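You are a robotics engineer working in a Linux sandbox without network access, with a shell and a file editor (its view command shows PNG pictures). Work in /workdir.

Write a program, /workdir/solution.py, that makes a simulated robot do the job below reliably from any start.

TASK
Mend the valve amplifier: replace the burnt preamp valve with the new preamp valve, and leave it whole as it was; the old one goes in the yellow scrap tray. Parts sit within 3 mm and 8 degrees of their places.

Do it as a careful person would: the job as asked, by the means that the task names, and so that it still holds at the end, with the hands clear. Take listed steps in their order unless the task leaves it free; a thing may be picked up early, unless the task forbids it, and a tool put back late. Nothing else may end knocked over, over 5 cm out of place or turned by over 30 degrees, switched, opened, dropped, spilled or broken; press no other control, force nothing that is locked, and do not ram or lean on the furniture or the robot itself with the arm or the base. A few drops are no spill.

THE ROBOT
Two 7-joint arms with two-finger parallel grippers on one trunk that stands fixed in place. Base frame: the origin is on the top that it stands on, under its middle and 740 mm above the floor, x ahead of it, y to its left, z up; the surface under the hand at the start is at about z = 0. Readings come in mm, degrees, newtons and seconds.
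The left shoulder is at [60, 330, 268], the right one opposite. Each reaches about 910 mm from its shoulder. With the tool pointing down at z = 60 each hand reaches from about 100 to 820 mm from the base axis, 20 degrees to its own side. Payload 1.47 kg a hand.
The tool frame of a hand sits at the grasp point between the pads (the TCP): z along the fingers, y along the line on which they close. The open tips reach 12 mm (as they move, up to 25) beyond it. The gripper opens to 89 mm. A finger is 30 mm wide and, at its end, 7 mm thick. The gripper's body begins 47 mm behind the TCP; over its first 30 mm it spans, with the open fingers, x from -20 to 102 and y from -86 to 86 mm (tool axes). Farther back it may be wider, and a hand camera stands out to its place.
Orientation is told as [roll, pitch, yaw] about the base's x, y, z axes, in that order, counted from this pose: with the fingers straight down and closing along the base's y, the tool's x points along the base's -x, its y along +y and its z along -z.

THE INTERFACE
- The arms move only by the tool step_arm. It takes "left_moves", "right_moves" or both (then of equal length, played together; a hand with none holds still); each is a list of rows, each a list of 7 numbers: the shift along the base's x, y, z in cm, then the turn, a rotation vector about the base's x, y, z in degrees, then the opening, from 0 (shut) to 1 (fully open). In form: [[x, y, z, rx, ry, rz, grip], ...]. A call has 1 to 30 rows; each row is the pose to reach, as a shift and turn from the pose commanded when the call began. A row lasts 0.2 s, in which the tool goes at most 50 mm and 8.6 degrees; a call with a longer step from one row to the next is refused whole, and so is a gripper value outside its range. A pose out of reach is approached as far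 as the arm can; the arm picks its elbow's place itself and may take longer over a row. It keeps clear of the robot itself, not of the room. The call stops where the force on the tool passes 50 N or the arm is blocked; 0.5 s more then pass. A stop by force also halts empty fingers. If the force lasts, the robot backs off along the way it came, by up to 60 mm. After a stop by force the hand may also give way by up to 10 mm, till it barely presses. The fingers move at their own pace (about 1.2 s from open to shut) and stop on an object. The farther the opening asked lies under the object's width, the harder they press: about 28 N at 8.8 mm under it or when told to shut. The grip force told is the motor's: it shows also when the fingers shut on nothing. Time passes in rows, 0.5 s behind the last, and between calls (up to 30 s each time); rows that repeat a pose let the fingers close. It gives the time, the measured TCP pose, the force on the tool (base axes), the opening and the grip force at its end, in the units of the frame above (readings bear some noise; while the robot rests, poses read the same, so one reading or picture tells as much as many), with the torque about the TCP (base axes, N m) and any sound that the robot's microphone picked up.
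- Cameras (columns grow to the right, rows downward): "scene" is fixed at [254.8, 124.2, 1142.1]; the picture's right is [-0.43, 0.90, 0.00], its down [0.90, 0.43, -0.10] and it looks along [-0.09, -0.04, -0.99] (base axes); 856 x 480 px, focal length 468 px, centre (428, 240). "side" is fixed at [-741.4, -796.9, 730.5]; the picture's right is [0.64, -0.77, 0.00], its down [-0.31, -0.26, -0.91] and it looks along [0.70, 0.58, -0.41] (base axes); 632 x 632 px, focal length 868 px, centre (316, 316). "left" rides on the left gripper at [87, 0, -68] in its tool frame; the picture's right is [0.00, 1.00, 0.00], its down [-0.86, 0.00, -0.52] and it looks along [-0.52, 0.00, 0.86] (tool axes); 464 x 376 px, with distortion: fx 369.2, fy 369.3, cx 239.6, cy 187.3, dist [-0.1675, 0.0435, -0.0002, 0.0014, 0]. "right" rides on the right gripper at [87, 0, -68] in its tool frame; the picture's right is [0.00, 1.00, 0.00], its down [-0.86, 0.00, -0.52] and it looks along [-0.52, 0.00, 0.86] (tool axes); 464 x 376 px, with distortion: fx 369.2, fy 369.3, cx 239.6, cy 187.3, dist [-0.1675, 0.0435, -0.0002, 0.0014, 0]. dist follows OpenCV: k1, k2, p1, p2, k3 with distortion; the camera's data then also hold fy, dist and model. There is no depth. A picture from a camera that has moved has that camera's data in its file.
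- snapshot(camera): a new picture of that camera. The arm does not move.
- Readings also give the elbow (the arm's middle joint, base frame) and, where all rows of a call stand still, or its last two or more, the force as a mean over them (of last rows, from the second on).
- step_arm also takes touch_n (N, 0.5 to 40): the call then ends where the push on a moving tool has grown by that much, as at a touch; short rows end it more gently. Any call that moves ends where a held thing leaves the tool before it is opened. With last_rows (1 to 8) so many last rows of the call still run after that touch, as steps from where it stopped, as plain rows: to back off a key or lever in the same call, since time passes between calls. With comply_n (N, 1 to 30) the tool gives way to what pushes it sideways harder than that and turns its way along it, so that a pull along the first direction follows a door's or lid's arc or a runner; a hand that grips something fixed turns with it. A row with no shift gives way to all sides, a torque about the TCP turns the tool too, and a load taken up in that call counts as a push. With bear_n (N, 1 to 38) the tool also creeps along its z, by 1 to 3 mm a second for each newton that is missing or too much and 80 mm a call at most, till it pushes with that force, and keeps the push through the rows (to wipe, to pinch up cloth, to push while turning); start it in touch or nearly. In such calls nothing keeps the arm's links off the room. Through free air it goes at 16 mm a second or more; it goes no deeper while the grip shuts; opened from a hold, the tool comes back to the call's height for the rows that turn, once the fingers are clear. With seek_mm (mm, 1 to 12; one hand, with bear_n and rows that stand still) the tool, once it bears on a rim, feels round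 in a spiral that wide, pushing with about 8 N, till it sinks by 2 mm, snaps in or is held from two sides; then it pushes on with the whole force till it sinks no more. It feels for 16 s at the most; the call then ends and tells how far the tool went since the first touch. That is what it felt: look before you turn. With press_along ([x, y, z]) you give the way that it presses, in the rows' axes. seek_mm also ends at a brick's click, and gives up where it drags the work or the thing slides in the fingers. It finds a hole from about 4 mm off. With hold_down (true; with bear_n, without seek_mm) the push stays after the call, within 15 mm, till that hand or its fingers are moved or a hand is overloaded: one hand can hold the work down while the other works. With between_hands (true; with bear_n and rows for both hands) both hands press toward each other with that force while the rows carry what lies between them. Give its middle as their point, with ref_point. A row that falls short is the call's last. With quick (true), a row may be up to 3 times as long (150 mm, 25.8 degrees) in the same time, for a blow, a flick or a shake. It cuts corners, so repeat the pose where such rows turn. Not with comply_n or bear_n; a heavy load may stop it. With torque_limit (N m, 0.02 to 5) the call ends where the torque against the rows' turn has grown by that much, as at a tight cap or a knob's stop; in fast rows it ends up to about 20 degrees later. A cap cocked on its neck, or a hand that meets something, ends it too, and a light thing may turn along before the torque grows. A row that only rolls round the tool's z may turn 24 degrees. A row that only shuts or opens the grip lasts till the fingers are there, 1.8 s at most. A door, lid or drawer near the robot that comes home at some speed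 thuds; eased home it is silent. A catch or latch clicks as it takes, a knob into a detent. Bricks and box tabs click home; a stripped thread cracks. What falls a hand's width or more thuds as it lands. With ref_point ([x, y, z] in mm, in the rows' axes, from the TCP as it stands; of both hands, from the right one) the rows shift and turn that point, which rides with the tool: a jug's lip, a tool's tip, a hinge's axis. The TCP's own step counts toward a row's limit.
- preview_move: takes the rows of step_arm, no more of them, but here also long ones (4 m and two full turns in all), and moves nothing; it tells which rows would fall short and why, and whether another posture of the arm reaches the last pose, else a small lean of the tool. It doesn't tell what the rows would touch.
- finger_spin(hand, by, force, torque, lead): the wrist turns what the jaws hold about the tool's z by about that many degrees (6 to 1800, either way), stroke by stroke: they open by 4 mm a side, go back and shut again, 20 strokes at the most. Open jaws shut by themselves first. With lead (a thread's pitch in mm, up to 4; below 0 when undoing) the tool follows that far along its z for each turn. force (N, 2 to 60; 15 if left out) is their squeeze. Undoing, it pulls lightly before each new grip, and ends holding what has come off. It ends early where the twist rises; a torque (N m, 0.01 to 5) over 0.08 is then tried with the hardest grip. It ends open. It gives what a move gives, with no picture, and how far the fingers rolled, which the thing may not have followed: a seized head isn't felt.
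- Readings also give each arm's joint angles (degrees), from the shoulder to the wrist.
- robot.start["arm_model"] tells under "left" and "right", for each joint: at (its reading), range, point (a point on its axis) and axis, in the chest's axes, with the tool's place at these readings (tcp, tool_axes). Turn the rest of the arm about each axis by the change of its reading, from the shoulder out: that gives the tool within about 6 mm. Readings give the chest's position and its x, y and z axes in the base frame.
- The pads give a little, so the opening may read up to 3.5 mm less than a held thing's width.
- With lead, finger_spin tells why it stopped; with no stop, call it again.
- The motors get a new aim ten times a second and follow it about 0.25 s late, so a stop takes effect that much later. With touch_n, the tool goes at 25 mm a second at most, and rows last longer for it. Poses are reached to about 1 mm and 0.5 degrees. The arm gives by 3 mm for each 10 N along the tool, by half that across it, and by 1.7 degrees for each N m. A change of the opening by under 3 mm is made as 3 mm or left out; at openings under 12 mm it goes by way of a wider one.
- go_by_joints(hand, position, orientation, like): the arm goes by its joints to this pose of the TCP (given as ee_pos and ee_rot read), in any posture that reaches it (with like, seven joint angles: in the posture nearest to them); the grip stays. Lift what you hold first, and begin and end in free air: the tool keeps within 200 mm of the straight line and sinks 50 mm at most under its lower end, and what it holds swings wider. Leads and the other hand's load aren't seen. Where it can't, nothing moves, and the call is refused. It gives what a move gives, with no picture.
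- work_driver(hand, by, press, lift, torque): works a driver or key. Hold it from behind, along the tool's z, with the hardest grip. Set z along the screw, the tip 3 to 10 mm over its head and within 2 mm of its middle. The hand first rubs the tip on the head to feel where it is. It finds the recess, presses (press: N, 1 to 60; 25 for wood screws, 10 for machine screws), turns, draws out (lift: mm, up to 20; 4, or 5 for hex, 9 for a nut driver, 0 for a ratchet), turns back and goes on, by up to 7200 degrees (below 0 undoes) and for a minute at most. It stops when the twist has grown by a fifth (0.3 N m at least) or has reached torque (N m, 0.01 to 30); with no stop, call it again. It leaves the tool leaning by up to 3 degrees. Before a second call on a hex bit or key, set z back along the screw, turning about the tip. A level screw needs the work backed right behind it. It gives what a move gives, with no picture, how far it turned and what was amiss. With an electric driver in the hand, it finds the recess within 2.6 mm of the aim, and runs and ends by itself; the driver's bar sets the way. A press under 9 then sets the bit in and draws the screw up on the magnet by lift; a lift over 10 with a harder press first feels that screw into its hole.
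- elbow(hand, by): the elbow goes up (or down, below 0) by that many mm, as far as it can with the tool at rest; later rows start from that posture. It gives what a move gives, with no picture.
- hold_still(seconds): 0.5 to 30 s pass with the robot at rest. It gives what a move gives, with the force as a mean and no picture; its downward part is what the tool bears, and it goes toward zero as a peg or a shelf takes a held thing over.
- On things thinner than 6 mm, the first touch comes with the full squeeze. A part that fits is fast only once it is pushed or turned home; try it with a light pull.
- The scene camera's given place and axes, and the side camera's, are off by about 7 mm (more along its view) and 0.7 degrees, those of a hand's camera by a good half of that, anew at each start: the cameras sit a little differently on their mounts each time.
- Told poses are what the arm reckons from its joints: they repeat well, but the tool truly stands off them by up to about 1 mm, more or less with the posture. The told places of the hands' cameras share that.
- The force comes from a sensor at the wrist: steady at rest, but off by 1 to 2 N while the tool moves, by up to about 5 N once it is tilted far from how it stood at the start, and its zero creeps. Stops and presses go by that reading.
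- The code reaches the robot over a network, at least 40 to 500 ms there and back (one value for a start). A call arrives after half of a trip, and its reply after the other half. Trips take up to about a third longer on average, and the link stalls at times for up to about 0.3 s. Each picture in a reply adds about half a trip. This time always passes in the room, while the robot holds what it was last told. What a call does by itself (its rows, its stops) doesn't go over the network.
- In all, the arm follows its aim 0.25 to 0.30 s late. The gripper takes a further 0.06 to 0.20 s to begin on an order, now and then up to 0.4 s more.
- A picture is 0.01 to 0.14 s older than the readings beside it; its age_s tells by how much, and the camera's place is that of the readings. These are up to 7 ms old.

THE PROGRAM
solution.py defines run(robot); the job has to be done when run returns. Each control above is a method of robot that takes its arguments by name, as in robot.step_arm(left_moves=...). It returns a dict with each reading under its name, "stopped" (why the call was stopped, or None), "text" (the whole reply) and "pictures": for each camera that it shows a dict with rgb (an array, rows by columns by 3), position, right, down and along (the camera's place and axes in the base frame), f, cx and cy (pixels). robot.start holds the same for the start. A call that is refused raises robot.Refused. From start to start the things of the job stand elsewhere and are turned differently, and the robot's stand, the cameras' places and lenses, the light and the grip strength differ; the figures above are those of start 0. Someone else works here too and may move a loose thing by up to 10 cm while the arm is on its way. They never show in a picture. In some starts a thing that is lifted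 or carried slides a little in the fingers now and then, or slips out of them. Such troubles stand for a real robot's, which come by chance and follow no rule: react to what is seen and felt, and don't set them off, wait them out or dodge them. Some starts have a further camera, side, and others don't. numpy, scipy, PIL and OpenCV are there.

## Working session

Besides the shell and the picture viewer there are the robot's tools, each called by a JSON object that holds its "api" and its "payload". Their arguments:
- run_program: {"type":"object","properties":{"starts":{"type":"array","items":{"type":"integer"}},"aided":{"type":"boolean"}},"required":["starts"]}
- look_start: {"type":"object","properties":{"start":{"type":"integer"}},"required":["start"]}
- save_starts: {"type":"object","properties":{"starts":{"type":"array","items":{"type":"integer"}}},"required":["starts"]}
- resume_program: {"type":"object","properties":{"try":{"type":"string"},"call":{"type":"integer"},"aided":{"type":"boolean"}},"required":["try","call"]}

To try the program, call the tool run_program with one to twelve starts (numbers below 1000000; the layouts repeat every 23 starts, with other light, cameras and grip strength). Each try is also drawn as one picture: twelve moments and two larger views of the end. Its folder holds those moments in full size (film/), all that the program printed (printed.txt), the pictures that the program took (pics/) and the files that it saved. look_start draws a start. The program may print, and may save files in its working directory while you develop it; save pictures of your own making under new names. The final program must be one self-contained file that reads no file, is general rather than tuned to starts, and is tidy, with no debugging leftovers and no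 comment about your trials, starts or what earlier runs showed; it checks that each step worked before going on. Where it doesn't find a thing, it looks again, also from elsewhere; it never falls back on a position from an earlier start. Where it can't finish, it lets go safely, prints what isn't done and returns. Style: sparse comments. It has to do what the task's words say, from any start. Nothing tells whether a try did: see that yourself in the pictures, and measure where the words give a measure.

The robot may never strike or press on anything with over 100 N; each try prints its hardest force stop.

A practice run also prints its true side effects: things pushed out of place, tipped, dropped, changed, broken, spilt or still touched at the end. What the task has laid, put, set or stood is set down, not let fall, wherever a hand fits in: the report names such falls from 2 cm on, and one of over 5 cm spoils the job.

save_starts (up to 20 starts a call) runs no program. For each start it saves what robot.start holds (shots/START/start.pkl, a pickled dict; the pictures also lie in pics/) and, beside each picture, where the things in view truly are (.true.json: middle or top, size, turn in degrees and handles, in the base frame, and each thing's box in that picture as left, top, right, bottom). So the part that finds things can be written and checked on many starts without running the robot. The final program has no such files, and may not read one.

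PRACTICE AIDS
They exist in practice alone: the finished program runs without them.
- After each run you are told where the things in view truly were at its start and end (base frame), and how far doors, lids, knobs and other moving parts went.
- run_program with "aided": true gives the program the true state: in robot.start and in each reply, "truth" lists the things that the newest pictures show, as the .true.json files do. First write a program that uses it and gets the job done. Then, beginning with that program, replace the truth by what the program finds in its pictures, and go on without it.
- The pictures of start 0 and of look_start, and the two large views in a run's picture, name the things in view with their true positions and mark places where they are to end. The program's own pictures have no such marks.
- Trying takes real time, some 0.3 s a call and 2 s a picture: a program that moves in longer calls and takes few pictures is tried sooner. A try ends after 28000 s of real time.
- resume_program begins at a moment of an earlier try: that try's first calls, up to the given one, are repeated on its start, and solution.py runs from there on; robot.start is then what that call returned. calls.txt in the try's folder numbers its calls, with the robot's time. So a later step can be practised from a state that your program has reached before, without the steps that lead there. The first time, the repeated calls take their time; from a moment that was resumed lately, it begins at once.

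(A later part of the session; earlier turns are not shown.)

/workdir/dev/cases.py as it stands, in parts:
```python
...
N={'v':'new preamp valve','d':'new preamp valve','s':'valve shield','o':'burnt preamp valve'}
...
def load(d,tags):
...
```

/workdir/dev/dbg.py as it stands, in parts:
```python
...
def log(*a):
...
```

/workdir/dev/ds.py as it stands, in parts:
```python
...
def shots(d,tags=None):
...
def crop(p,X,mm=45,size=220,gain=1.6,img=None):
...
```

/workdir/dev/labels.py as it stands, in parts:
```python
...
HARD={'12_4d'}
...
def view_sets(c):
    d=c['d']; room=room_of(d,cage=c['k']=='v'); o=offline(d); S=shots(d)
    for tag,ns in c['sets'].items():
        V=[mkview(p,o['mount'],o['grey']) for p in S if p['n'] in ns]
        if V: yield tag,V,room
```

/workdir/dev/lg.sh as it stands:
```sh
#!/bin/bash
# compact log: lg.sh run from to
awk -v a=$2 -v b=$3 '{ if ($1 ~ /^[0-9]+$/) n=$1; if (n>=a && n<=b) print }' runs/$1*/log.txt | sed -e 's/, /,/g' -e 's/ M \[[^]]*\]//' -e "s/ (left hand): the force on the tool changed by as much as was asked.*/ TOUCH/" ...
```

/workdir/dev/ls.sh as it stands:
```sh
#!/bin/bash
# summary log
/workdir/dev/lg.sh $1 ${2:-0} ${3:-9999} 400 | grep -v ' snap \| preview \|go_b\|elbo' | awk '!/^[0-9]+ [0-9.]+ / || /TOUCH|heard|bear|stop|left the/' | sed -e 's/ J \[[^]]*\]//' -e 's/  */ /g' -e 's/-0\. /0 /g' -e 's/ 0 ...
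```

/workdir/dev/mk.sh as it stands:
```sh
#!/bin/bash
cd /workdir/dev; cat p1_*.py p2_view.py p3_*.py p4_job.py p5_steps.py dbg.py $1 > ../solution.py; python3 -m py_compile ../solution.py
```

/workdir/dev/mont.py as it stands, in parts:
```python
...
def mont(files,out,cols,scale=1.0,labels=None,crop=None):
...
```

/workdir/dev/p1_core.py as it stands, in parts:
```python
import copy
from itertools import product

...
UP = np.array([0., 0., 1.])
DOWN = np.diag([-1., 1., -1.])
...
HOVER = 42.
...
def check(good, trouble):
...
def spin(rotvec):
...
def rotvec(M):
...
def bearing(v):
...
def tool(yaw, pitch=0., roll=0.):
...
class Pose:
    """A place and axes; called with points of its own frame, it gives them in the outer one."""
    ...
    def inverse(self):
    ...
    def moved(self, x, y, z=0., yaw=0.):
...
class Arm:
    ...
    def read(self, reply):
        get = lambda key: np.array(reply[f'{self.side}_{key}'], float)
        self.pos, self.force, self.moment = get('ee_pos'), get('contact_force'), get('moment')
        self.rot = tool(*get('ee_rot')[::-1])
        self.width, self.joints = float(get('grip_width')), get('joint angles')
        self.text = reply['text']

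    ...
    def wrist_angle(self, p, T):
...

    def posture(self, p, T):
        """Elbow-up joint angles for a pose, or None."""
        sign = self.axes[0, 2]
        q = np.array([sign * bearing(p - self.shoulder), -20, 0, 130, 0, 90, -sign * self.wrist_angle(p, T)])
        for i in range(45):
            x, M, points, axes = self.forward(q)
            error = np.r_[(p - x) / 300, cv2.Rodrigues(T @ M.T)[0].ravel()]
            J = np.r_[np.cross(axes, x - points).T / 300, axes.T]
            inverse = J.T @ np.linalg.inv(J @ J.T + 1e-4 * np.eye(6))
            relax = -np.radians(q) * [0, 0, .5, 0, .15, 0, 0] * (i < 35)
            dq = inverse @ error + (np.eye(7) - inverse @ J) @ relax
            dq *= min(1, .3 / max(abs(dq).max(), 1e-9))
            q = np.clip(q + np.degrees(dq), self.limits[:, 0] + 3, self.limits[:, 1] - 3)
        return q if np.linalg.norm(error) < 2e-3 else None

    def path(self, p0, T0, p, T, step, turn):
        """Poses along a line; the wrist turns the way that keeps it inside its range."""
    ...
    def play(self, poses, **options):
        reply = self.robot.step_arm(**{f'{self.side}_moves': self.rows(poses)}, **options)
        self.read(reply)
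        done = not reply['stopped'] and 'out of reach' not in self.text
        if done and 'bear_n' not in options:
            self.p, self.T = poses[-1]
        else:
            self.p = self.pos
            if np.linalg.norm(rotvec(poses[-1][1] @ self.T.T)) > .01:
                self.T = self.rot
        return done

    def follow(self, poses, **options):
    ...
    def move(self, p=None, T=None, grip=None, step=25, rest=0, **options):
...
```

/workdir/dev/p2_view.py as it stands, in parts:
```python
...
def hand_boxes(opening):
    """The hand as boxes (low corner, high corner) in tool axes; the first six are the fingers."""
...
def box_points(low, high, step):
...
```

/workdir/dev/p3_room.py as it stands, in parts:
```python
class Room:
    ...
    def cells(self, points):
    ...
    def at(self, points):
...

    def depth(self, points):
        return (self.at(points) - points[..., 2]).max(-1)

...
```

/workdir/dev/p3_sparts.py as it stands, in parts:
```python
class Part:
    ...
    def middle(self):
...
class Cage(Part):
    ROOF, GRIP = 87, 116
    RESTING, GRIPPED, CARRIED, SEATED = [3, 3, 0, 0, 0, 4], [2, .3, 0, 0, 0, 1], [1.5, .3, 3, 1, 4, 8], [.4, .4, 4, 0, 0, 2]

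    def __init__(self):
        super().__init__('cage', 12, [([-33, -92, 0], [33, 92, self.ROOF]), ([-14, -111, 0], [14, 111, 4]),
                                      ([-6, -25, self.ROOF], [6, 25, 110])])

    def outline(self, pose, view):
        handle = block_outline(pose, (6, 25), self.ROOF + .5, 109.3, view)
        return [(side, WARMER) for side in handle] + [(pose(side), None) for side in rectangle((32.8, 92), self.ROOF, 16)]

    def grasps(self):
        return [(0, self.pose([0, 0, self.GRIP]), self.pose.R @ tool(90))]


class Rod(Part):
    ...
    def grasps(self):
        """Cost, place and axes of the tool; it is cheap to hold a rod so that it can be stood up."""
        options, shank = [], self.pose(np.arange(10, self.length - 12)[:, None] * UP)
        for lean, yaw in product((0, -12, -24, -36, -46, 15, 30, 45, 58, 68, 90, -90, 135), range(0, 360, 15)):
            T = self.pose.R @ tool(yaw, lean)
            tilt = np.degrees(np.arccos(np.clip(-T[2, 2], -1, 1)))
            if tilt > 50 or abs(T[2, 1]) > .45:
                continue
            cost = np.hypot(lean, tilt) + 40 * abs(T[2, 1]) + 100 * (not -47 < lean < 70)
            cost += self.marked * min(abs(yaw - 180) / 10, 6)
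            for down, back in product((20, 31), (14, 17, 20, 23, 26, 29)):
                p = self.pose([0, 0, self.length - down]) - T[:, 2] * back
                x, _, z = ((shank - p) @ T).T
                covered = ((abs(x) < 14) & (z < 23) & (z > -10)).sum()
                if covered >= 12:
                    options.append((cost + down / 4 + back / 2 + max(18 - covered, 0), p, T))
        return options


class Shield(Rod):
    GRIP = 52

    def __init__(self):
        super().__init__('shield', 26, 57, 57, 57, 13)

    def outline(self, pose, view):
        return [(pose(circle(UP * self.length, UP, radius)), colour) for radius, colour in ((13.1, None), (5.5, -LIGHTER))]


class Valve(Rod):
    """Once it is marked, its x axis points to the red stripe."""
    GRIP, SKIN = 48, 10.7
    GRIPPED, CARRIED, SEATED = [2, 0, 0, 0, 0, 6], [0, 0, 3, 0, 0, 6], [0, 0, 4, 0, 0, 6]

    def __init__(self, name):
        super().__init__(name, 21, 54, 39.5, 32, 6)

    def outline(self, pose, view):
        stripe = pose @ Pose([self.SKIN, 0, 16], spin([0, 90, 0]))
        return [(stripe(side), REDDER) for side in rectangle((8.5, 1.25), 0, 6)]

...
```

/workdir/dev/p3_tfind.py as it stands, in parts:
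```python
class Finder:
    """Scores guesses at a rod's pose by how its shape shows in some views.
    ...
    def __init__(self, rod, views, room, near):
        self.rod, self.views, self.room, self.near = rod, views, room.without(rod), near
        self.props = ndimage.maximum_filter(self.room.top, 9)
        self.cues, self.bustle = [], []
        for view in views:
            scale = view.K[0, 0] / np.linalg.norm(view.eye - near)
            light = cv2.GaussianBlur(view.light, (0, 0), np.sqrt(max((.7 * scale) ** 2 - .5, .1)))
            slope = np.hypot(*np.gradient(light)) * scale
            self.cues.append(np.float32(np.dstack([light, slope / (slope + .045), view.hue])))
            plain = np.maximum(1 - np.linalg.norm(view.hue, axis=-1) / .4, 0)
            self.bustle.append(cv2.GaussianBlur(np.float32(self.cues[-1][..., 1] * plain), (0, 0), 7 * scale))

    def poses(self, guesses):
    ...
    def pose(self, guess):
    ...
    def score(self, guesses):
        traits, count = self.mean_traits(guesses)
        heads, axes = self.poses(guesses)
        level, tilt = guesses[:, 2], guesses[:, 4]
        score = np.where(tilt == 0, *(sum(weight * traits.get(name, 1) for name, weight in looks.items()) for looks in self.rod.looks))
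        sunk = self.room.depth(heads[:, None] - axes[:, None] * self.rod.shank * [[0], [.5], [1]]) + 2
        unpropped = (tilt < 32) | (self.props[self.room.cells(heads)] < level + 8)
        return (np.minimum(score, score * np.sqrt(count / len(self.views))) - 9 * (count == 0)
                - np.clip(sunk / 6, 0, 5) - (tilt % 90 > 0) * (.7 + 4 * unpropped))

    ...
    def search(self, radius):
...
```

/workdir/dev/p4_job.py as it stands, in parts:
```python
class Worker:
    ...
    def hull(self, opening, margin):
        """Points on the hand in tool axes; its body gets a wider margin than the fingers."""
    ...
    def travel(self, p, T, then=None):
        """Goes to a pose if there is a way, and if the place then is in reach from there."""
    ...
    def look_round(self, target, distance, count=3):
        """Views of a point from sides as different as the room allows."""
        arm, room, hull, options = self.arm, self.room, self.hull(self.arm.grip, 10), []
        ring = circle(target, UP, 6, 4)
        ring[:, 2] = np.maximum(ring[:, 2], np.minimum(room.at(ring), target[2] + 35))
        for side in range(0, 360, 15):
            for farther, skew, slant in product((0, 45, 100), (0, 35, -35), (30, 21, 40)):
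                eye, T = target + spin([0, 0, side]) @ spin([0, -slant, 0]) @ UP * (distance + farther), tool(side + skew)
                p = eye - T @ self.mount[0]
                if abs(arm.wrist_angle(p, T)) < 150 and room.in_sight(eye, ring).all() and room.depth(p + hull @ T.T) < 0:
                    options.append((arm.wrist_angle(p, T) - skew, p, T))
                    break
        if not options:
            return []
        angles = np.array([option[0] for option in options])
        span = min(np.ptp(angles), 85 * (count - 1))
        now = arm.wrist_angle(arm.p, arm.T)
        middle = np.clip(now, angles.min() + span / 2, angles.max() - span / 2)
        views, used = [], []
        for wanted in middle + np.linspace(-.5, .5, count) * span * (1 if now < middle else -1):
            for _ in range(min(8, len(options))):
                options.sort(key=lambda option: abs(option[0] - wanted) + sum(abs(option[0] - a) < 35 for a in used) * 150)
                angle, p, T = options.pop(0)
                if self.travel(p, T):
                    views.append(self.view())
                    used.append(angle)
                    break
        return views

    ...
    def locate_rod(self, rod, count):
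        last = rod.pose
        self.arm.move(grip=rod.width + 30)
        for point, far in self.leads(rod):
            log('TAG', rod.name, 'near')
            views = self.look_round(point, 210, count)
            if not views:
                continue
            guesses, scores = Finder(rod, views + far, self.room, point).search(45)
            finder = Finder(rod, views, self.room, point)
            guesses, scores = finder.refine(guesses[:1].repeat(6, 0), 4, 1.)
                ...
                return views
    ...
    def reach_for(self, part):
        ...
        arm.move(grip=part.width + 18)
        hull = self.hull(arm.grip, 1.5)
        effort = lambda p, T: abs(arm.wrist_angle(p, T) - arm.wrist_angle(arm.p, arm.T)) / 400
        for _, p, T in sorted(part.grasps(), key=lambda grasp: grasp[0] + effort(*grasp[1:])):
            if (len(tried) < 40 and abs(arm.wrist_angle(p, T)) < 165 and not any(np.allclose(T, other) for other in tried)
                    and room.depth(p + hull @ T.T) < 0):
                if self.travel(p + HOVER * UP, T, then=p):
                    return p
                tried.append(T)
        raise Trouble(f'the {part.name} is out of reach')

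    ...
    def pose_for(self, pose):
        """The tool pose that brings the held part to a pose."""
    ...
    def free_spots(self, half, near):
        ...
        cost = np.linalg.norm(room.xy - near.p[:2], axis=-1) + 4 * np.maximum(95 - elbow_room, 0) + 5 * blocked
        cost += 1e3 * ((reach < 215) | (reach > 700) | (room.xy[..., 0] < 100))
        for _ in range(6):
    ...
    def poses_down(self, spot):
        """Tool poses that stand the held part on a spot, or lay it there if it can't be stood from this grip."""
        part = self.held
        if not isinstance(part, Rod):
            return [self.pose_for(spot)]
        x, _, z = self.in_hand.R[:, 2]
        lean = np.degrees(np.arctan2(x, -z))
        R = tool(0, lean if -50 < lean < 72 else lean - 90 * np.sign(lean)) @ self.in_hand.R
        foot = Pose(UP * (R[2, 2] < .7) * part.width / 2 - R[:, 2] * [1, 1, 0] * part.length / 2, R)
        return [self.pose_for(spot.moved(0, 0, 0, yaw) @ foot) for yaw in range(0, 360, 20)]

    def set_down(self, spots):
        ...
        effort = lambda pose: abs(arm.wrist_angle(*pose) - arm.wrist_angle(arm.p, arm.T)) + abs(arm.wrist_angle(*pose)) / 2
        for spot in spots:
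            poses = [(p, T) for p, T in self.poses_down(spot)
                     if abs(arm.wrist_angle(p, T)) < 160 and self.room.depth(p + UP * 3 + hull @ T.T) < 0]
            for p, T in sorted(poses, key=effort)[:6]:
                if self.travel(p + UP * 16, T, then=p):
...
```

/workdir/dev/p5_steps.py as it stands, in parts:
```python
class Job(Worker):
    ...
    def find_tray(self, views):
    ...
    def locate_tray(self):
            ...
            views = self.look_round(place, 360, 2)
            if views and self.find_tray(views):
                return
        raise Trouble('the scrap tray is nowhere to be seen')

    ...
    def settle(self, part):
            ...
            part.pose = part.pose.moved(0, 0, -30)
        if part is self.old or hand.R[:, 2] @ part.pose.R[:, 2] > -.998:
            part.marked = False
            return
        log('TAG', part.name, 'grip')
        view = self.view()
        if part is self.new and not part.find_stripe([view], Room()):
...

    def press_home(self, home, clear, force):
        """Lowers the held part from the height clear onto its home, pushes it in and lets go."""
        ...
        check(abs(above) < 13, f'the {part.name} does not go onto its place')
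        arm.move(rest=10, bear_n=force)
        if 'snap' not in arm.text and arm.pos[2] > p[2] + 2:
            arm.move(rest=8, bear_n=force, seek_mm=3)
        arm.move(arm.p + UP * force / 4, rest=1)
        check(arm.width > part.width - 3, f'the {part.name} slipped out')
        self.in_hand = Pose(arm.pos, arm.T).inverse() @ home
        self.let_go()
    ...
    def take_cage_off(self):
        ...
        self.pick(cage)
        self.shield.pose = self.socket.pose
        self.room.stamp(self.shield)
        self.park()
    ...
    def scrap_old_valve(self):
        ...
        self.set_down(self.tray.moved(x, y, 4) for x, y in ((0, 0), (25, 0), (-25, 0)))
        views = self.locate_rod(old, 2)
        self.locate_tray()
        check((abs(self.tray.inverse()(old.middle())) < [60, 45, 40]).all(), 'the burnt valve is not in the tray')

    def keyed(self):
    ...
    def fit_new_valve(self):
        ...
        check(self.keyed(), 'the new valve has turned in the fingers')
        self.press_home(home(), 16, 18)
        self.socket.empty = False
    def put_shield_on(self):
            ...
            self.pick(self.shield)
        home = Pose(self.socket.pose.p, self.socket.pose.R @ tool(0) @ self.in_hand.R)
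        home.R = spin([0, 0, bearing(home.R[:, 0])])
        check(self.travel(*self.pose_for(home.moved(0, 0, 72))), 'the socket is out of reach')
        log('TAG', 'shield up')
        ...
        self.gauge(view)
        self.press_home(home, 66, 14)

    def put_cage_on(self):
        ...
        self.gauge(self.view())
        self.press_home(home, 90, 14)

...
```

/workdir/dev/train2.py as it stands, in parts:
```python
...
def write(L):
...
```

```bash
cd /workdir/dev && python3 - <<'E'
import pickle,numpy as np
s=pickle.load(open('/workdir/shots/0/start.pkl','rb')); m=s['arm_model']['left']
P=np.array(m['point']); t=np.array(m['tcp']); Z=np.array(m['tool_axes'])[2]
print(P.round(),t,Z, m['range'])
d=t-P[5]; print(d@Z,np.linalg.norm(d-Z*(d@Z)),np.linalg.norm(P[3]-P[1]),np.linalg.norm(P[5]-P[3]))
E
```

```text
[[ 60. 330.   0.]
 [ 60. 330.   0.]
 [ 28. 343. 291.]
 [ 68. 308. 297.]
 [332.  78. 305.]
 [332.  78. 305.]
 [390.  28. 208.]] [390.7  27.9  58.5] [ 0.0021 -0.0024 -1.    ] [[-175.0, 175.0], [-116.0, 118.0], [-175.0, 175.0], [-3.0, 181.0], [-175.0, 175.0], [-95.0, 178.0], [-175.0, 175.0]]
246.84243000000004 76.02555111177477 297.67730850704766 351.15714431006523
```

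```bash
cd /workdir/dev && cat > sub.py <<'E'
def sub(f,*pairs):
    f='/workdir/dev/'+f; s=open(f).read()
    for a,b in zip(pairs[::2],pairs[1::2]):
        assert a in s,(f,a); s=s.replace(a,b)
    open(f,'w').write(s)
E
python3 - <<'E'
from sub import sub
sub('p1_core.py','''    def posture(self''','''    def may_reach(self, p, T, wrist_range):
        """A quick test of a pose against the length of the arm and the turn of its wrist."""
        x, y, z = (p - self.shoulder) @ T
        return np.hypot(z - 247, np.hypot(x, y) - 76) < 645 and abs(self.wrist_angle(p, T)) < wrist_range

    def posture(self''',
'''        if done and 'bear_n' not in options:
            self.p, self.T = poses[-1]
        else:
            self.p = self.pos
            if np.linalg.norm(rotvec(poses[-1][1] @ self.T.T)) > .01:
                self.T = self.rot
        return done
''','''        p, T = poses[-1]
        self.p = p if np.linalg.norm(self.pos - p) < .8 else self.pos
        self.T = T if np.linalg.norm(rotvec(T @ self.rot.T)) < 1 else self.rot
        return done
''')
sub('p4_job.py',"if abs(arm.wrist_angle(p, T)) < 150 and room.in_sight","if arm.may_reach(p, T, 150) and room.in_sight",
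"abs(arm.wrist_angle(p, T)) < 165 and not any","arm.may_reach(p, T, 165) and not any",
"if abs(arm.wrist_angle(p, T)) < 160 and self.room","if arm.may_reach(p, T, 160) and self.room",
"        cost += 1e3 * ((reach < 215)","        cost += 2 * np.maximum(280 - reach, 0) + 1e3 * ((reach < 215)")
sub('p5_steps.py','''            if views and self.find_tray(views):
                return
''','''            if views and self.find_tray(views):
                return views
''','''        views = self.locate_rod(old, 2)
        self.locate_tray()
        check((abs(self.tray.inverse()(old.middle())) < [60, 45, 40]).all(), 'the burnt valve is not in the tray')
''','''        finder = Finder(old, self.locate_tray(), self.room, self.tray.p)
        guesses, scores = finder.search(85)
        log('found', guesses[0], scores[0])
        old.lost = True
        check(scores[0] > -2 and (abs(self.tray.inverse()(finder.pose(guesses[0])([0, 0, 27]))) < [60, 45, 40]).all(),
              'the burnt valve is not in the tray')
''')
E
./mk.sh ""
```

```text
(no output)
```

{"api": "run_program", "payload": {"starts": [1,18,19,5], "aided": true}}

```text
start 1: the program ran to its end; ended at 264 s after 168 calls; force stops 0; side effects: none; picture: runs/016_start1/film.png
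truly, at the start (base frame, mm): new preamp valve middle [131.0, -202.0, 39.0], turned -113.0 degrees; valve cage middle [135.0, 20.0, 115.0], turned -90.0 degrees; yellow scrap tray top [265.0, -332.0, 4.0], turned 90.0 degrees; amplifier leaflet middle [460.0, 141.0, 133.0], turned -88.0 degrees; valve amplifier middle [158.0, 20.0, 59.0], turned -90.0 degrees; yellow scrap tray middle [265.0, -332.0, 13.0], turned -90.0 degrees; blue mini plug middle [374.0, -152.0, 5.0], turned 90.0 degrees; blue mini plug middle [374.0, -258.0, 5.0], turned 90.0 degrees; blue mini plug middle [374.0, -292.0, 5.0], turned 90.0 degrees; blue mini plug middle [374.0, -222.0, 5.0], turned 90.0 degrees; blue mini plug middle [374.0, -328.0, 5.0], turned 90.0 degrees; blue mini plug middle [374.0, -188.0, 5.0], turned 90.0 degrees
truly, at the end (base frame, mm): new preamp valve middle [135.0, 76.0, 89.0], turned -91.0 degrees; valve cage middle [135.0, 20.0, 116.0], turned -90.0 degrees; burnt preamp valve middle [264.0, -330.0, 31.0], turned -113.0 degrees; yellow scrap tray top [265.0, -332.0, 4.0], turned 90.0 degrees; valve amplifier middle [158.0, 20.0, 59.0], turned -90.0 degrees; spare valve board middle [88.0, -197.0, 11.0], turned -93.0 degrees; amplifier leaflet middle [460.0, 141.0, 133.0], turned -88.0 degrees; blue mini plug middle [374.0, -152.0, 5.0], turned 90.0 degrees; blue mini plug middle [374.0, -188.0, 5.0], turned 90.0 degrees
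The amplifier is mended.

start 18: the program ran to its end; ended at 990 s after 895 calls; force stops 0; side effects: none; picture: runs/016_start18/film.png
truly, at the start (base frame, mm): new preamp valve middle [35.0, -217.0, 10.0], turned 95.0 degrees; valve cage middle [135.0, 20.0, 115.0], turned -90.0 degrees; yellow scrap tray top [265.0, -332.0, 4.0], turned 90.0 degrees; amplifier leaflet middle [447.0, 123.0, 133.0], turned -94.0 degrees; valve amplifier middle [158.0, 20.0, 59.0], turned -90.0 degrees
truly, at the end (base frame, mm): new preamp valve middle [35.0, -217.0, 10.0], turned 95.0 degrees; power valve middle [135.0, 20.0, 100.0], turned -90.0 degrees; rectifier valve middle [135.0, -36.0, 96.0], turned -90.0 degrees; valve shield middle [276.0, 246.0, 29.0], turned -30.0 degrees; valve cage middle [288.0, 492.0, 55.0], turned -90.0 degrees; burnt preamp valve middle [266.0, -334.0, 31.0], turned -108.0 degrees; yellow scrap tray top [265.0, -332.0, 4.0], turned 90.0 degrees; blue mini plug middle [374.0, -152.0, 5.0], turned 90.0 degrees; blue mini plug middle [374.0, -188.0, 5.0], turned 90.0 degrees; blue mini plug middle [374.0, -222.0, 5.0], turned 90.0 degrees; blue harness lead middle [449.0, -170.0, 2.0]; blue mini plug middle [374.0, -258.0, 5.0], turned 90.0 degrees; blue harness lead middle [449.0, -240.0, 2.0]; blue mini plug middle [374.0, -292.0, 5.0], turned 90.0 degrees; blue mini plug middle [374.0, -328.0, 5.0], turned 90.0 degrees; blue harness lead middle [449.0, -310.0, 2.0]
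Trouble: the new valve is nowhere to be seen.
Trouble: the new valve is nowhere to be seen.
Trouble: the new valve is nowhere to be seen.
Trouble: the new valve is nowhere to be seen.
Not done: fit the new valve, put the shield back, put the cage back.

start 19: the program ran to its end; ended at 402 s after 378 calls; force stops 0; side effects: none; picture: runs/016_start19/film.png
truly, at the start (base frame, mm): new preamp valve middle [195.0, -240.0, 10.0], turned 97.0 degrees; power valve middle [135.0, 20.0, 100.0], turned -90.0 degrees; rectifier valve middle [135.0, -36.0, 96.0], turned -90.0 degrees; valve shield middle [135.0, 76.0, 89.0], turned -90.0 degrees; valve cage middle [135.0, 20.0, 115.0], turned -90.0 degrees; yellow scrap tray top [265.0, -332.0, 4.0], turned 90.0 degrees; amplifier leaflet middle [443.0, 84.0, 133.0], turned -87.0 degrees; blue mini plug middle [374.0, -328.0, 5.0], turned 90.0 degrees; blue mini plug middle [374.0, -292.0, 5.0], turned 90.0 degrees; yellow scrap tray middle [265.0, -332.0, 13.0], turned -90.0 degrees; blue mini plug middle [374.0, -258.0, 5.0], turned 90.0 degrees; blue mini plug middle [374.0, -222.0, 5.0], turned 90.0 degrees; blue harness lead middle [449.0, -309.0, 2.0]; blue mini plug middle [374.0, -188.0, 5.0], turned 90.0 degrees; blue harness lead middle [449.0, -239.0, 2.0]; valve amplifier middle [158.0, 20.0, 59.0], turned -90.0 degrees
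truly, at the end (base frame, mm): new preamp valve middle [135.0, 76.0, 89.0], turned -91.0 degrees; power valve middle [135.0, 20.0, 100.0], turned -90.0 degrees; rectifier valve middle [135.0, -36.0, 96.0], turned -90.0 degrees; valve shield middle [135.0, 76.0, 89.0], turned 89.0 degrees; valve cage middle [135.0, 20.0, 116.0], turned -90.0 degrees; burnt preamp valve middle [267.0, -333.0, 31.0], turned -108.0 degrees; yellow scrap tray top [265.0, -332.0, 4.0], turned 90.0 degrees; valve amplifier middle [158.0, 20.0, 59.0], turned -90.0 degrees; spare valve board middle [102.0, -213.0, 11.0], turned -91.0 degrees
The amplifier is mended.

start 5: the program ran to its end; ended at 257 s after 147 calls; force stops 0; side effects: none; picture: runs/016_start5/film.png
truly, at the start (base frame, mm): new preamp valve middle [112.0, -139.0, 24.0], turned 14.0 degrees; power valve middle [135.0, 20.0, 100.0], turned -90.0 degrees; rectifier valve middle [135.0, -36.0, 96.0], turned -90.0 degrees; valve shield middle [135.0, 76.0, 89.0], turned -90.0 degrees; valve cage middle [135.0, 20.0, 115.0], turned -90.0 degrees; yellow scrap tray top [265.0, -332.0, 4.0], turned 90.0 degrees; amplifier leaflet middle [443.0, 118.0, 133.0], turned -92.0 degrees; valve amplifier middle [158.0, 20.0, 59.0], turned -90.0 degrees; blue mini plug middle [374.0, -152.0, 5.0], turned 90.0 degrees; blue harness lead middle [449.0, -169.0, 2.0]; blue mini plug middle [374.0, -188.0, 5.0], turned 90.0 degrees; blue mini plug middle [374.0, -222.0, 5.0], turned 90.0 degrees; blue mini plug middle [374.0, -258.0, 5.0], turned 90.0 degrees; blue mini plug middle [374.0, -292.0, 5.0], turned 90.0 degrees; yellow scrap tray middle [265.0, -332.0, 13.0], turned -90.0 degrees; blue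 mini plug middle [374.0, -328.0, 5.0], turned 90.0 degrees
truly, at the end (base frame, mm): new preamp valve middle [83.0, -145.0, 11.0], turned 71.0 degrees; power valve middle [135.0, 20.0, 100.0], turned -90.0 degrees; rectifier valve middle [135.0, -36.0, 96.0], turned -90.0 degrees; valve shield middle [280.0, 237.0, 29.0], turned -40.0 degrees; valve cage middle [294.0, 483.0, 55.0], turned -90.0 degrees; yellow scrap tray top [265.0, -332.0, 4.0], turned 90.0 degrees; spare valve board middle [88.0, -213.0, 11.0], turned -89.0 degrees; valve amplifier middle [158.0, 20.0, 59.0], turned -90.0 degrees; yellow scrap tray middle [265.0, -332.0, 13.0], turned -90.0 degrees; blue mini plug middle [374.0, -152.0, 5.0], turned 90.0 degrees; blue mini plug middle [374.0, -188.0, 5.0], turned 90.0 degrees; blue mini plug middle [374.0, -222.0, 5.0], turned 90.0 degrees; blue mini plug middle [374.0, -258.0, 5.0], turned 90.0 degrees; blue mini plug middle [374.0, -292.0, 5.0], turned 90.0 degrees; blue mini plug middle [374.0, -328.0, 5.0], turned 90.0 degrees
Trouble: the new valve is out of reach.
Trouble: the new valve is out of reach.
Trouble: there is no place for the new valve.
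Trouble: there is no place for the new valve.
Trouble: there is no place for the new valve.
Trouble: there is no place for the new valve.
Not done: fit the new valve, put the shield back, put the cage back.
```

```bash
cd /workdir; dev/ls.sh 016_start1/ 2>/dev/null; sed -i 's#runs/$1\*/log.txt#/workdir/runs/$1/log.txt#' dev/lg.sh; sed -i 's#/workdir/runs/$1/log.txt#/workdir/runs/${1%_*}_start${1\#*_}/log.txt#' dev/lg.sh; dev/ls.sh 016_1 120 | sed 's/| T.*//' ; echo; dev/ls.sh 016_18 60 330; echo; dev/ls.sh 016_5 80
```

```text
stripe [0.78] 358 
refit new valve 1 [0 0 2. 0 0. -0.29] 0.96 
off [0 0 2.] -2.29 0.96 
refit shield 1 [ 1.02 -0.32 0 0 0 0 ] 0.95 
refit shield 1 [-0.29 -0.05 0 0 0 0 ] 0.9 
refit socket 1 [-0.01 -0.12 0 0 0 0 ] 0.75 
refit shield 1 [ 0.69 0 -0.48 0.21 0.79 0 ] 0.98 
141 216.8 [134.5,75.8,112.5] [-0.1,-0.1,0.1] F [-0.4,0.8,0.9] w 26.0 {'touch_n': 4} ["stopped in row 2 TOUCH
142 219.7 [134.6,75.6,112.1] [0.0,-0.1,0.1] F [-0.5,4.4,12.3] w 26.0 {'bear_n': 14} 
refit shield 1 [-0.13 -0.13 1.8 0 0 0 ] 0.95 
off [-0.13 -0.13 1.8 ] -0.0 0.95 
refit cage 1 [ 0.05 -0.26 0 0 0 0.14] 0.62 
refit cage 1 [-0.2 0.08 0 0 0 0.24] 0.56 
refit cage 1 [-0.49 0.07 0.42 -0.38 0.96 -0.33] 0.58 
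162 254.8 [135.2,19.7,177.1] [0.1,0.0,90.0] F [0.0,0.1,-1.4] w 12.0 {'touch_n': 4} ["stopped in row 10 TOUCH
163 257.6 [135.5,19.2,177.0] [0.1,0.0,90.0] F [-1.8,1.3,11.1] w 12.0 {'bear_n': 14} 
refit cage 1 [ 0.37 0.01 0.47 0 0 0.4 ] 0.88 
off [0.37 0.01 0.47] 0.4 0.88 

tray 0.84607005 [ 264. -333. 0.] 2.0
68 101.0 [265.7,-333.8,51.9] [-0.1,0.0,-18.0] F [0.0,0.2,0.7] w 21.2 {'touch_n': 2} ["stopped in row 8 TOUCH
tray 0.9231135 [ 267. -336. 0.] -2.0
found [ 264.36 -334.18 4. -7.1 0 ] 1.49
lead [ 25.05 -219.66 0 186.67 90. ] -0.99
found [ 20.91 -214.82 0 183.35 90. ] -1.12 | T [35.0,-217.0,10.0] 95.0 90
lead [ -10.89 -334.37 0 102.08 33.79] -1.19
found [ -14.81 -333.57 0 134.44 36.1 ] -0.72 | T [35.0,-217.0,10.0] 95.0 90
lead [ -12.41 -326.2 0 9.38 0 ] -2.05
found [ -11.49 -334.96 0 104.53 43.41] -2.33 | T [35.0,-217.0,10.0] 95.0 90
lead [ 337.52 -313.99 0 163.87 90. ] -1.64
found [ 338.36 -300.6 0 193.34 90. ] -3.53 | T [35.0,-217.0,10.0] 95.0 90
lead [ 391.01 -318.33 0 286. 90. ] 0.47
found [ 389.54 -286.81 0 262.1 90. ] -3.29 | T [35.0,-217.0,10.0] 95.0 90
lead [315.65 119.6 0 281.85 90. ] -2.24
found [311.24 177.45 0 218.02 90. ] -5.57 | T [35.0,-217.0,10.0] 95.0 90
TROUBLE the new valve is nowhere to be seen | T [35.0,-217.0,10.0] 95.0 90
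lead [ 24.72 -218.19 0 194.5 90. ] -0.05

lead [ 106.7 -127.96 0 105.08 71.95] 1.46
found [ 111.81 -132.23 0 88.5 34.36] 1.28 | T [112.0,-139.0,24.0] 14.0 42
TROUBLE the new valve is out of reach | T [112.0,-139.0,24.0] 14.0 42
found [ 108.52 -128.29 0 100.92 46.3 ] 1.32 | T [112.0,-139.0,24.0] 14.0 42
TROUBLE the new valve is out of reach | T [112.0,-139.0,24.0] 14.0 42
found [ 111.64 -132.26 0 93.52 36.91] 1.59 | T [112.0,-139.0,24.0] 14.0 42
sight [-1.32 0.09 -0.17] 2.92 | T [112.0,-139.0,24.0] 14.0 42
TROUBLE there is no place for the new valve | T [112.0,-139.0,54.0] 14.0 42
TROUBLE there is no place for the new valve | T [112.0,-139.0,153.0] 14.0 42
TROUBLE there is no place for the new valve | T [111.0,-139.0,245.0] 14.0 42
TROUBLE there is no place for the new valve | T [111.0,-139.0,245.0] 14.0 42
144 251.1 [112.0,-145.1,64.1] [0.1,-9.0,93.5] F [-0.1,-1.1,-0.2] w 20.4 {'touch_n': 3} ["stopped in row 22 TOUCH
```

```bash
cd /workdir/dev && cat > /tmp/show3.py <<'E'
import sys; sys.path.insert(0,'/workdir/dev')
from ds import *
P=shots('016_start18',['new_valve_far','new_valve_near'])[:12]
mont([crop(p,[35,-217,10],60,200,1.5) for p in P],'/tmp/m1.png',6,1,[f"{p['n']}{p['tag'][9:]}" for p in P])
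E
python3 /tmp/show3.py; grep -n "^14[12] \|^16[23] " /workdir/runs/016_start1/calls.txt | cut -c1-200
cat > /workdir/solution.py <<'E'
def run(robot):
    def say(o): print(o['left_ee_pos'],o['left_contact_force'],[l for l in o['text'].split('\n') if 'heard' in l])
    for f in (20,28,36):
        say(robot.step_arm(left_moves=[[0,0,0,0,0,0,0]]*10,bear_n=f))
    for i in range(9):
        say(robot.step_arm(left_moves=[[0,0,.1,0,0,0,0],[0,0,.2,0,0,0,0],[0,0,.2,0,0,0,0]]))
E
```

```text
141:141 216.8 s step_arm
142:142 219.7 s step_arm
162:162 254.8 s step_arm
163:163 257.6 s step_arm
```

View /tmp/m1.png

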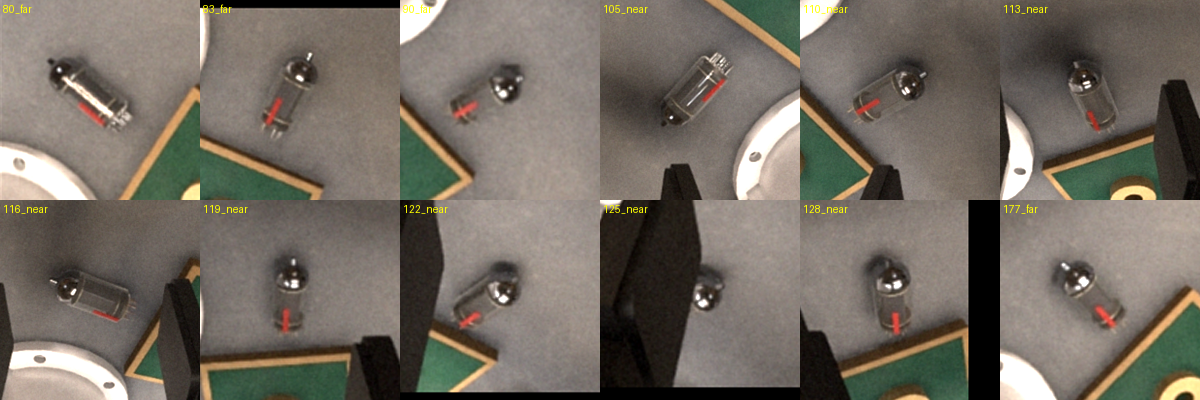

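{"api": "resume_program", "payload": {"try": "016_start1", "call": 142, "aided": true}}

```text
start 1: the program ran to its end; ended at 239 s after 12 calls; force stops 0; side effects: am shield is still touched; picture: runs/017_start1/film.png
truly, at the start (base frame, mm): new preamp valve middle [131.0, -202.0, 39.0], turned -113.0 degrees; valve cage middle [135.0, 20.0, 115.0], turned -90.0 degrees; yellow scrap tray top [265.0, -332.0, 4.0], turned 90.0 degrees; amplifier leaflet middle [460.0, 141.0, 133.0], turned -88.0 degrees; valve amplifier middle [158.0, 20.0, 59.0], turned -90.0 degrees; yellow scrap tray middle [265.0, -332.0, 13.0], turned -90.0 degrees; blue mini plug middle [374.0, -152.0, 5.0], turned 90.0 degrees; blue mini plug middle [374.0, -258.0, 5.0], turned 90.0 degrees; blue mini plug middle [374.0, -292.0, 5.0], turned 90.0 degrees; blue mini plug middle [374.0, -222.0, 5.0], turned 90.0 degrees; blue mini plug middle [374.0, -328.0, 5.0], turned 90.0 degrees; blue mini plug middle [374.0, -188.0, 5.0], turned 90.0 degrees
truly, at the end (base frame, mm): new preamp valve middle [135.0, 76.0, 89.0], turned -91.0 degrees; power valve middle [135.0, 20.0, 100.0], turned -90.0 degrees; rectifier valve middle [135.0, -36.0, 96.0], turned -90.0 degrees; valve cage middle [294.0, 483.0, 55.0], turned -90.0 degrees; burnt preamp valve middle [264.0, -330.0, 31.0], turned -113.0 degrees; yellow scrap tray top [265.0, -332.0, 4.0], turned 90.0 degrees; valve amplifier middle [158.0, 20.0, 59.0], turned -90.0 degrees; spare valve board middle [88.0, -197.0, 11.0], turned -93.0 degrees; amplifier leaflet middle [460.0, 141.0, 133.0], turned -88.0 degrees; blue mini plug middle [374.0, -152.0, 5.0], turned 90.0 degrees; blue mini plug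 middle [374.0, -188.0, 5.0], turned 90.0 degrees; blue mini plug middle [374.0, -222.0, 5.0], turned 90.0 degrees; blue harness lead middle [449.0, -169.0, 2.0]; blue mini plug middle [374.0, -258.0, 5.0], turned 90.0 degrees; yellow scrap tray middle [265.0, -332.0, 13.0], turned -90.0 degrees; blue mini plug middle [374.0, -292.0, 5.0], turned 90.0 degrees
[134.5, 75.9, 111.0] [-2.7, 10.0, 18.8] ['heard: snap']
[135.0, 76.0, 100.7] [-0.7, 14.8, 27.8] []
[135.2, 76.1, 99.5] [-1.6, 19.3, 33.6] []
[135.2, 76.1, 99.5] [-1.5, 17.8, 30.6] []
[135.2, 76.1, 99.5] [-0.8, 15.3, 25.5] []
[135.2, 76.1, 99.5] [0.1, 12.3, 19.8] []
[135.2, 76.1, 99.5] [1.1, 9.4, 14.7] []
[135.2, 76.2, 99.5] [2.0, 6.5, 8.9] []
[135.2, 76.2, 99.5] [2.9, 3.5, 3.4] []
[134.8, 76.2, 100.7] [0.3, -0.4, 0.8] ['heard: pop']
[134.5, 76.3, 102.8] [0.2, 0.1, 0.5] []
[134.5, 76.5, 104.9] [0.2, 0.3, 0.7] []
```

{"api": "resume_program", "payload": {"try": "016_start1", "call": 163, "aided": true}}

```text
start 1: the program ran to its end; ended at 275 s after 12 calls; force stops 1, the hardest at 50 N; side effects: am cage is still touched; picture: runs/018_start1/film.png
truly, at the start (base frame, mm): new preamp valve middle [131.0, -202.0, 39.0], turned -113.0 degrees; valve cage middle [135.0, 20.0, 115.0], turned -90.0 degrees; yellow scrap tray top [265.0, -332.0, 4.0], turned 90.0 degrees; amplifier leaflet middle [460.0, 141.0, 133.0], turned -88.0 degrees; valve amplifier middle [158.0, 20.0, 59.0], turned -90.0 degrees; yellow scrap tray middle [265.0, -332.0, 13.0], turned -90.0 degrees; blue mini plug middle [374.0, -152.0, 5.0], turned 90.0 degrees; blue mini plug middle [374.0, -258.0, 5.0], turned 90.0 degrees; blue mini plug middle [374.0, -292.0, 5.0], turned 90.0 degrees; blue mini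 plug middle [374.0, -222.0, 5.0], turned 90.0 degrees; blue mini plug middle [374.0, -328.0, 5.0], turned 90.0 degrees; blue mini plug middle [374.0, -188.0, 5.0], turned 90.0 degrees
truly, at the end (base frame, mm): new preamp valve middle [135.0, 76.0, 89.0], turned -91.0 degrees; power valve middle [135.0, 20.0, 100.0], turned -90.0 degrees; rectifier valve middle [135.0, -36.0, 96.0], turned -90.0 degrees; valve shield middle [135.0, 76.0, 90.0], turned 90.0 degrees; valve cage middle [135.0, 21.0, 133.0], turned -90.0 degrees; burnt preamp valve middle [264.0, -330.0, 31.0], turned -113.0 degrees; yellow scrap tray top [265.0, -332.0, 4.0], turned 90.0 degrees; valve amplifier middle [158.0, 20.0, 59.0], turned -90.0 degrees; spare valve board middle [88.0, -197.0, 11.0], turned -93.0 degrees; blue mini plug middle [374.0, -152.0, 5.0], turned 90.0 degrees; amplifier leaflet middle [460.0, 141.0, 133.0], turned -88.0 degrees; blue mini plug middle [374.0, -188.0, 5.0], turned 90.0 degrees; blue mini plug middle [374.0, -222.0, 5.0], turned 90.0 degrees; blue mini plug middle [374.0, -258.0, 5.0], turned 90.0 degrees; blue harness lead middle [449.0, -169.0, 2.0]; yellow scrap tray middle [265.0, -332.0, 13.0], turned -90.0 degrees
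[135.3, 18.7, 176.8] [-1.1, 4.0, 18.0] []
[135.2, 19.2, 175.7] [-5.4, 8.2, 25.6] ['heard: snap']
[135.1, 18.7, 173.6] [-0.1, -0.1, -2.3] []
[135.1, 18.7, 173.6] [0.4, -1.4, -8.5] []
[135.1, 18.7, 173.6] [0.3, -2.5, -14.0] []
[135.1, 18.7, 173.6] [1.5, -4.6, -18.9] []
[135.4, 18.4, 181.2] [-0.1, 0.3, -2.4] ['heard: pop']
[135.3, 18.6, 183.8] [0.2, -0.1, -2.3] []
[135.4, 18.5, 186.2] [-0.1, 0.1, -2.7] []
[135.3, 18.5, 187.0] [-0.2, 0.0, -2.1] []
[135.3, 18.7, 189.4] [-0.4, 0.0, -2.3] []
[135.1, 19.2, 191.7] [-0.3, -0.1, -2.2] []
```

```bash
cd /workdir/dev && python3 - <<'E'
from sub import sub
sub('p3_room.py','''    def depth(self, points):''','''    def widened(self, cells):
        wide = copy.copy(self)
        wide.top = ndimage.maximum_filter(self.top, 2 * cells + 1)
        return wide

    def depth(self, points):''')
sub('p3_tfind.py',"self.props = ndimage.maximum_filter(self.room.top, 9)","self.props = self.room.widened(4)","self.props[self.room.cells(heads)]","self.props.at(heads)")
sub('p3_sparts.py','''        for lean, yaw in product((0, -12, -24, -36, -46, 15, 30, 45, 58, 68, 90, -90, 135), range(0, 360, 15)):''',
'''        corners = np.concatenate([box_points(low, high, 300) for low, high in hand_boxes(self.width + 14)])
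        for lean, yaw in product((0, -12, -24, -36, -46, -60, -75, -90, 15, 30, 45, 58, 68, 90), range(0, 360, 15)):''',
'''            cost = np.hypot(lean, tilt) + 40 * abs(T[2, 1]) + 100 * (not -47 < lean < 70)
            cost += self.marked * min(abs(yaw - 180) / 10, 6)
''','''            cost = np.hypot(lean, tilt) + 40 * abs(T[2, 1]) + self.marked * min(abs(yaw - 180) / 10, 6)
''','''                if covered >= 12:
                    options.append((cost + down / 4 + back / 2 + max(18 - covered, 0), p, T))''',
'''                stands = (self.pose.inverse() @ Pose(p, T))(corners)[:, 2].min() > 4
                if covered >= 12:
                    options.append((cost + 100 * (not stands) + down / 4 + back / 2 + max(18 - covered, 0), p, T))''',
'''    def grasps(self):
        """Cost''','''    def grasps(self):
        """Cost''',
"    ROOF, GRIP = 87, 116\n","    ROOF, GRIP, PUSH = 87, 116, 22\n","    GRIP = 52\n","    GRIP, PUSH = 51, 17\n","    GRIP, SKIN = 48, 10.7\n","    GRIP, PUSH, SKIN = 48, 15, 10.7\n")
sub('p4_job.py','''        hull = self.hull(arm.grip, 1.5)
        effort = lambda p, T: abs(arm.wrist_angle(p, T) - arm.wrist_angle(arm.p, arm.T)) / 400
        for _, p, T in sorted(part.grasps(), key=lambda grasp: grasp[0] + effort(*grasp[1:])):
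            if (len(tried) < 40 and arm.may_reach(p, T, 165) and not any(np.allclose(T, other) for other in tried)
                    and room.depth(p + hull @ T.T) < 0):
                if self.travel(p + HOVER * UP, T, then=p):
                    return p
                tried.append(T)
''','''        hull, wide, now = self.hull(arm.grip, 1.5), room.widened(1), arm.wrist_angle(arm.p, arm.T)
        options = [(cost + abs(arm.wrist_angle(p, T) - now) / 400 + 120 * (wide.depth(p + hull @ T.T) > 0), p, T)
                   for cost, p, T in part.grasps() if arm.may_reach(p, T, 165) and room.depth(p + hull @ T.T) < 0]
        for _, p, T in sorted(options, key=lambda option: option[0]):
            if len(tried) < 40 and not any(T is other for other in tried):
                if self.travel(p + HOVER * UP, T, then=p):
                    log('grasp', _, p, rotvec(T @ DOWN))
                    return p
                tried.append(T)
''','''        """Tool poses that stand the held part on a spot, or lay it there if it can't be stood from this grip."""
        part = self.held
        if not isinstance(part, Rod):
            return [self.pose_for(spot)]
        x, _, z = self.in_hand.R[:, 2]
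        lean = np.degrees(np.arctan2(x, -z))
        R = tool(0, lean if -50 < lean < 72 else lean - 90 * np.sign(lean)) @ self.in_hand.R
        foot = Pose(UP * (R[2, 2] < .7) * part.width / 2 - R[:, 2] * [1, 1, 0] * part.length / 2, R)
        return [self.pose_for(spot.moved(0, 0, 0, yaw) @ foot) for yaw in range(0, 360, 20)]
''','''        """Sets of tool poses that put the held part on a spot: standing, or else lying."""
        part = self.held
        if not isinstance(part, Rod):
            yield [self.pose_for(spot)]
            return
        x, _, z = self.in_hand.R[:, 2]
        lean = np.degrees(np.arctan2(x, -z))
        for pitch in (lean, lean - 90 * np.sign(lean)):
            R = tool(0, pitch) @ self.in_hand.R
            foot = Pose(UP * (R[2, 2] < .7) * part.width / 2 - R[:, 2] * [1, 1, 0] * part.length / 2, R)
            yield [self.pose_for(spot.moved(0, 0, 0, yaw) @ foot) for yaw in range(0, 360, 20) if abs(pitch) < 72]
''','''        for spot in spots:
            poses = [(p, T) for p, T in self.poses_down(spot)
                     if arm.may_reach(p, T, 160) and self.room.depth(p + UP * 3 + hull @ T.T) < 0]
''','''        for poses in chain(*zip(*map(self.poses_down, spots))):
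            poses = [(p, T) for p, T in poses if arm.may_reach(p, T, 160) and self.room.depth(p + hull @ T.T) < 0]
''')
sub('p1_core.py',"import product","import chain, product")
sub('p5_steps.py','''        arm.move(rest=10, bear_n=force)
        if 'snap' not in arm.text and arm.pos[2] > p[2] + 2:
            arm.move(rest=8, bear_n=force, seek_mm=3)
        arm.move(arm.p + UP * force / 4, rest=1)
        check(arm.width > part.width - 3, f'the {part.name} slipped out')
''','''        for more, options in ((0, {}), (4, {}), (8, {}), (8, {'seek_mm': 3})):
            arm.move(rest=9, bear_n=part.PUSH + more, **options)
            latched = 'snap' in arm.text
            if latched or arm.stopped:
                break
        if not arm.stopped:
            arm.move(arm.p + UP * (part.PUSH + more) / 4, rest=1)
        check(latched, f'the {part.name} did not snap home')
''',"def press_home(self, home, clear, force):","def press_home(self, home, clear):","home(), 16, 18)","home(), 16)","home, 66, 14)","home, 66)","home, 90, 14)","home, 90)",
'''        self.shield.pose = self.socket.pose
''','''        self.shield.pose = self.socket.pose.moved(0, 0, 0, 180)
''','''        if part is self.old or hand.R[:, 2] @ part.pose.R[:, 2] > -.998:
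            part.marked = False
            return
''','''        part.marked = False
        if part is self.old or hand.R[:, 2] @ part.pose.R[:, 2] > -.998:
            return
''','''        home = Pose(self.socket.pose.p, self.socket.pose.R @ tool(0) @ self.in_hand.R)
        home.R = spin([0, 0, bearing(home.R[:, 0])])
''','''        home = self.socket.pose.moved(0, 0, 0, bearing(DOWN @ self.in_hand.R[:, 0]))
''')
sub('p1_core.py',"self.text = reply['text']","self.text, self.stopped = reply['text'], reply.get('stopped')","done = not reply['stopped'] and","done = not self.stopped and")
sub('p4_job.py',"        last = rod.pose\n","        last, rod.marked = rod.pose, False\n")
E
cat >> labels.py <<'E'
SKIP=set()
_old=all_cases
PART={'new':'v','shield':'s','burnt':'o'}
def all_cases():
    yield from _old()
    for d in sorted(x.split('/')[-1] for x in glob.glob('/workdir/runs/0*') if x.split('/')[-1]>'015'):
        f=f'/workdir/runs/{d}/pics.pkl'
        if not os.path.exists(f): continue
        P=pickle.load(open(f,'rb')); groups=[]
        if sum(p['tag']=='survey' for p in P)<3 or not P[0]['truth']: continue
        last=None
        for p in P:
            w=p['tag'].split('_')
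            if w[0] in PART and w[-1] in('far','near'):
                if last==p['tag'] and len(groups[-1][2])<(3 if w[-1]=='far' or w[0]!='new' else 4): groups[-1][2].append(p)
                else: groups.append((PART[w[0]],w[-1],[p]))
            last=p['tag']
        cs=[]
        for k,tag,ps in groups:
            T=[t for p in ps for t in p['truth'] if t['name']==N[k]]
            if len(T)<2 or T[0]['centre']!=T[-1]['centre']: continue
            t=T[0]; p=ps[0]['pic']
            if tag=='near' and np.mean([np.linalg.norm(np.array(q['pos'][:2])-t['centre'][:2]) for q in ps])>75: continue
            if cs and cs[-1]['k']==k and cs[-1]['t']['centre']==t['centre']: cs[-1]['sets'].setdefault(tag,[q['n'] for q in ps])
            else: cs.append(dict(d=d,k=k,t=t,key=f'{d[1:3]}_{d[9:]}{k}{ps[0]["n"]}',sets={tag:[q['n'] for q in ps]}))
        for c in cs:
            c['hard']=c['key'] in HARD
            if c['key'] not in SKIP: yield c
E
sed -i "s/room=room_of(d,cage=c\['k'\]=='v')/room=room_of(d,cage=c['k']=='v' and d<'015')/" labels.py; python3 signs.py v 15
```

```text
(no output)
```

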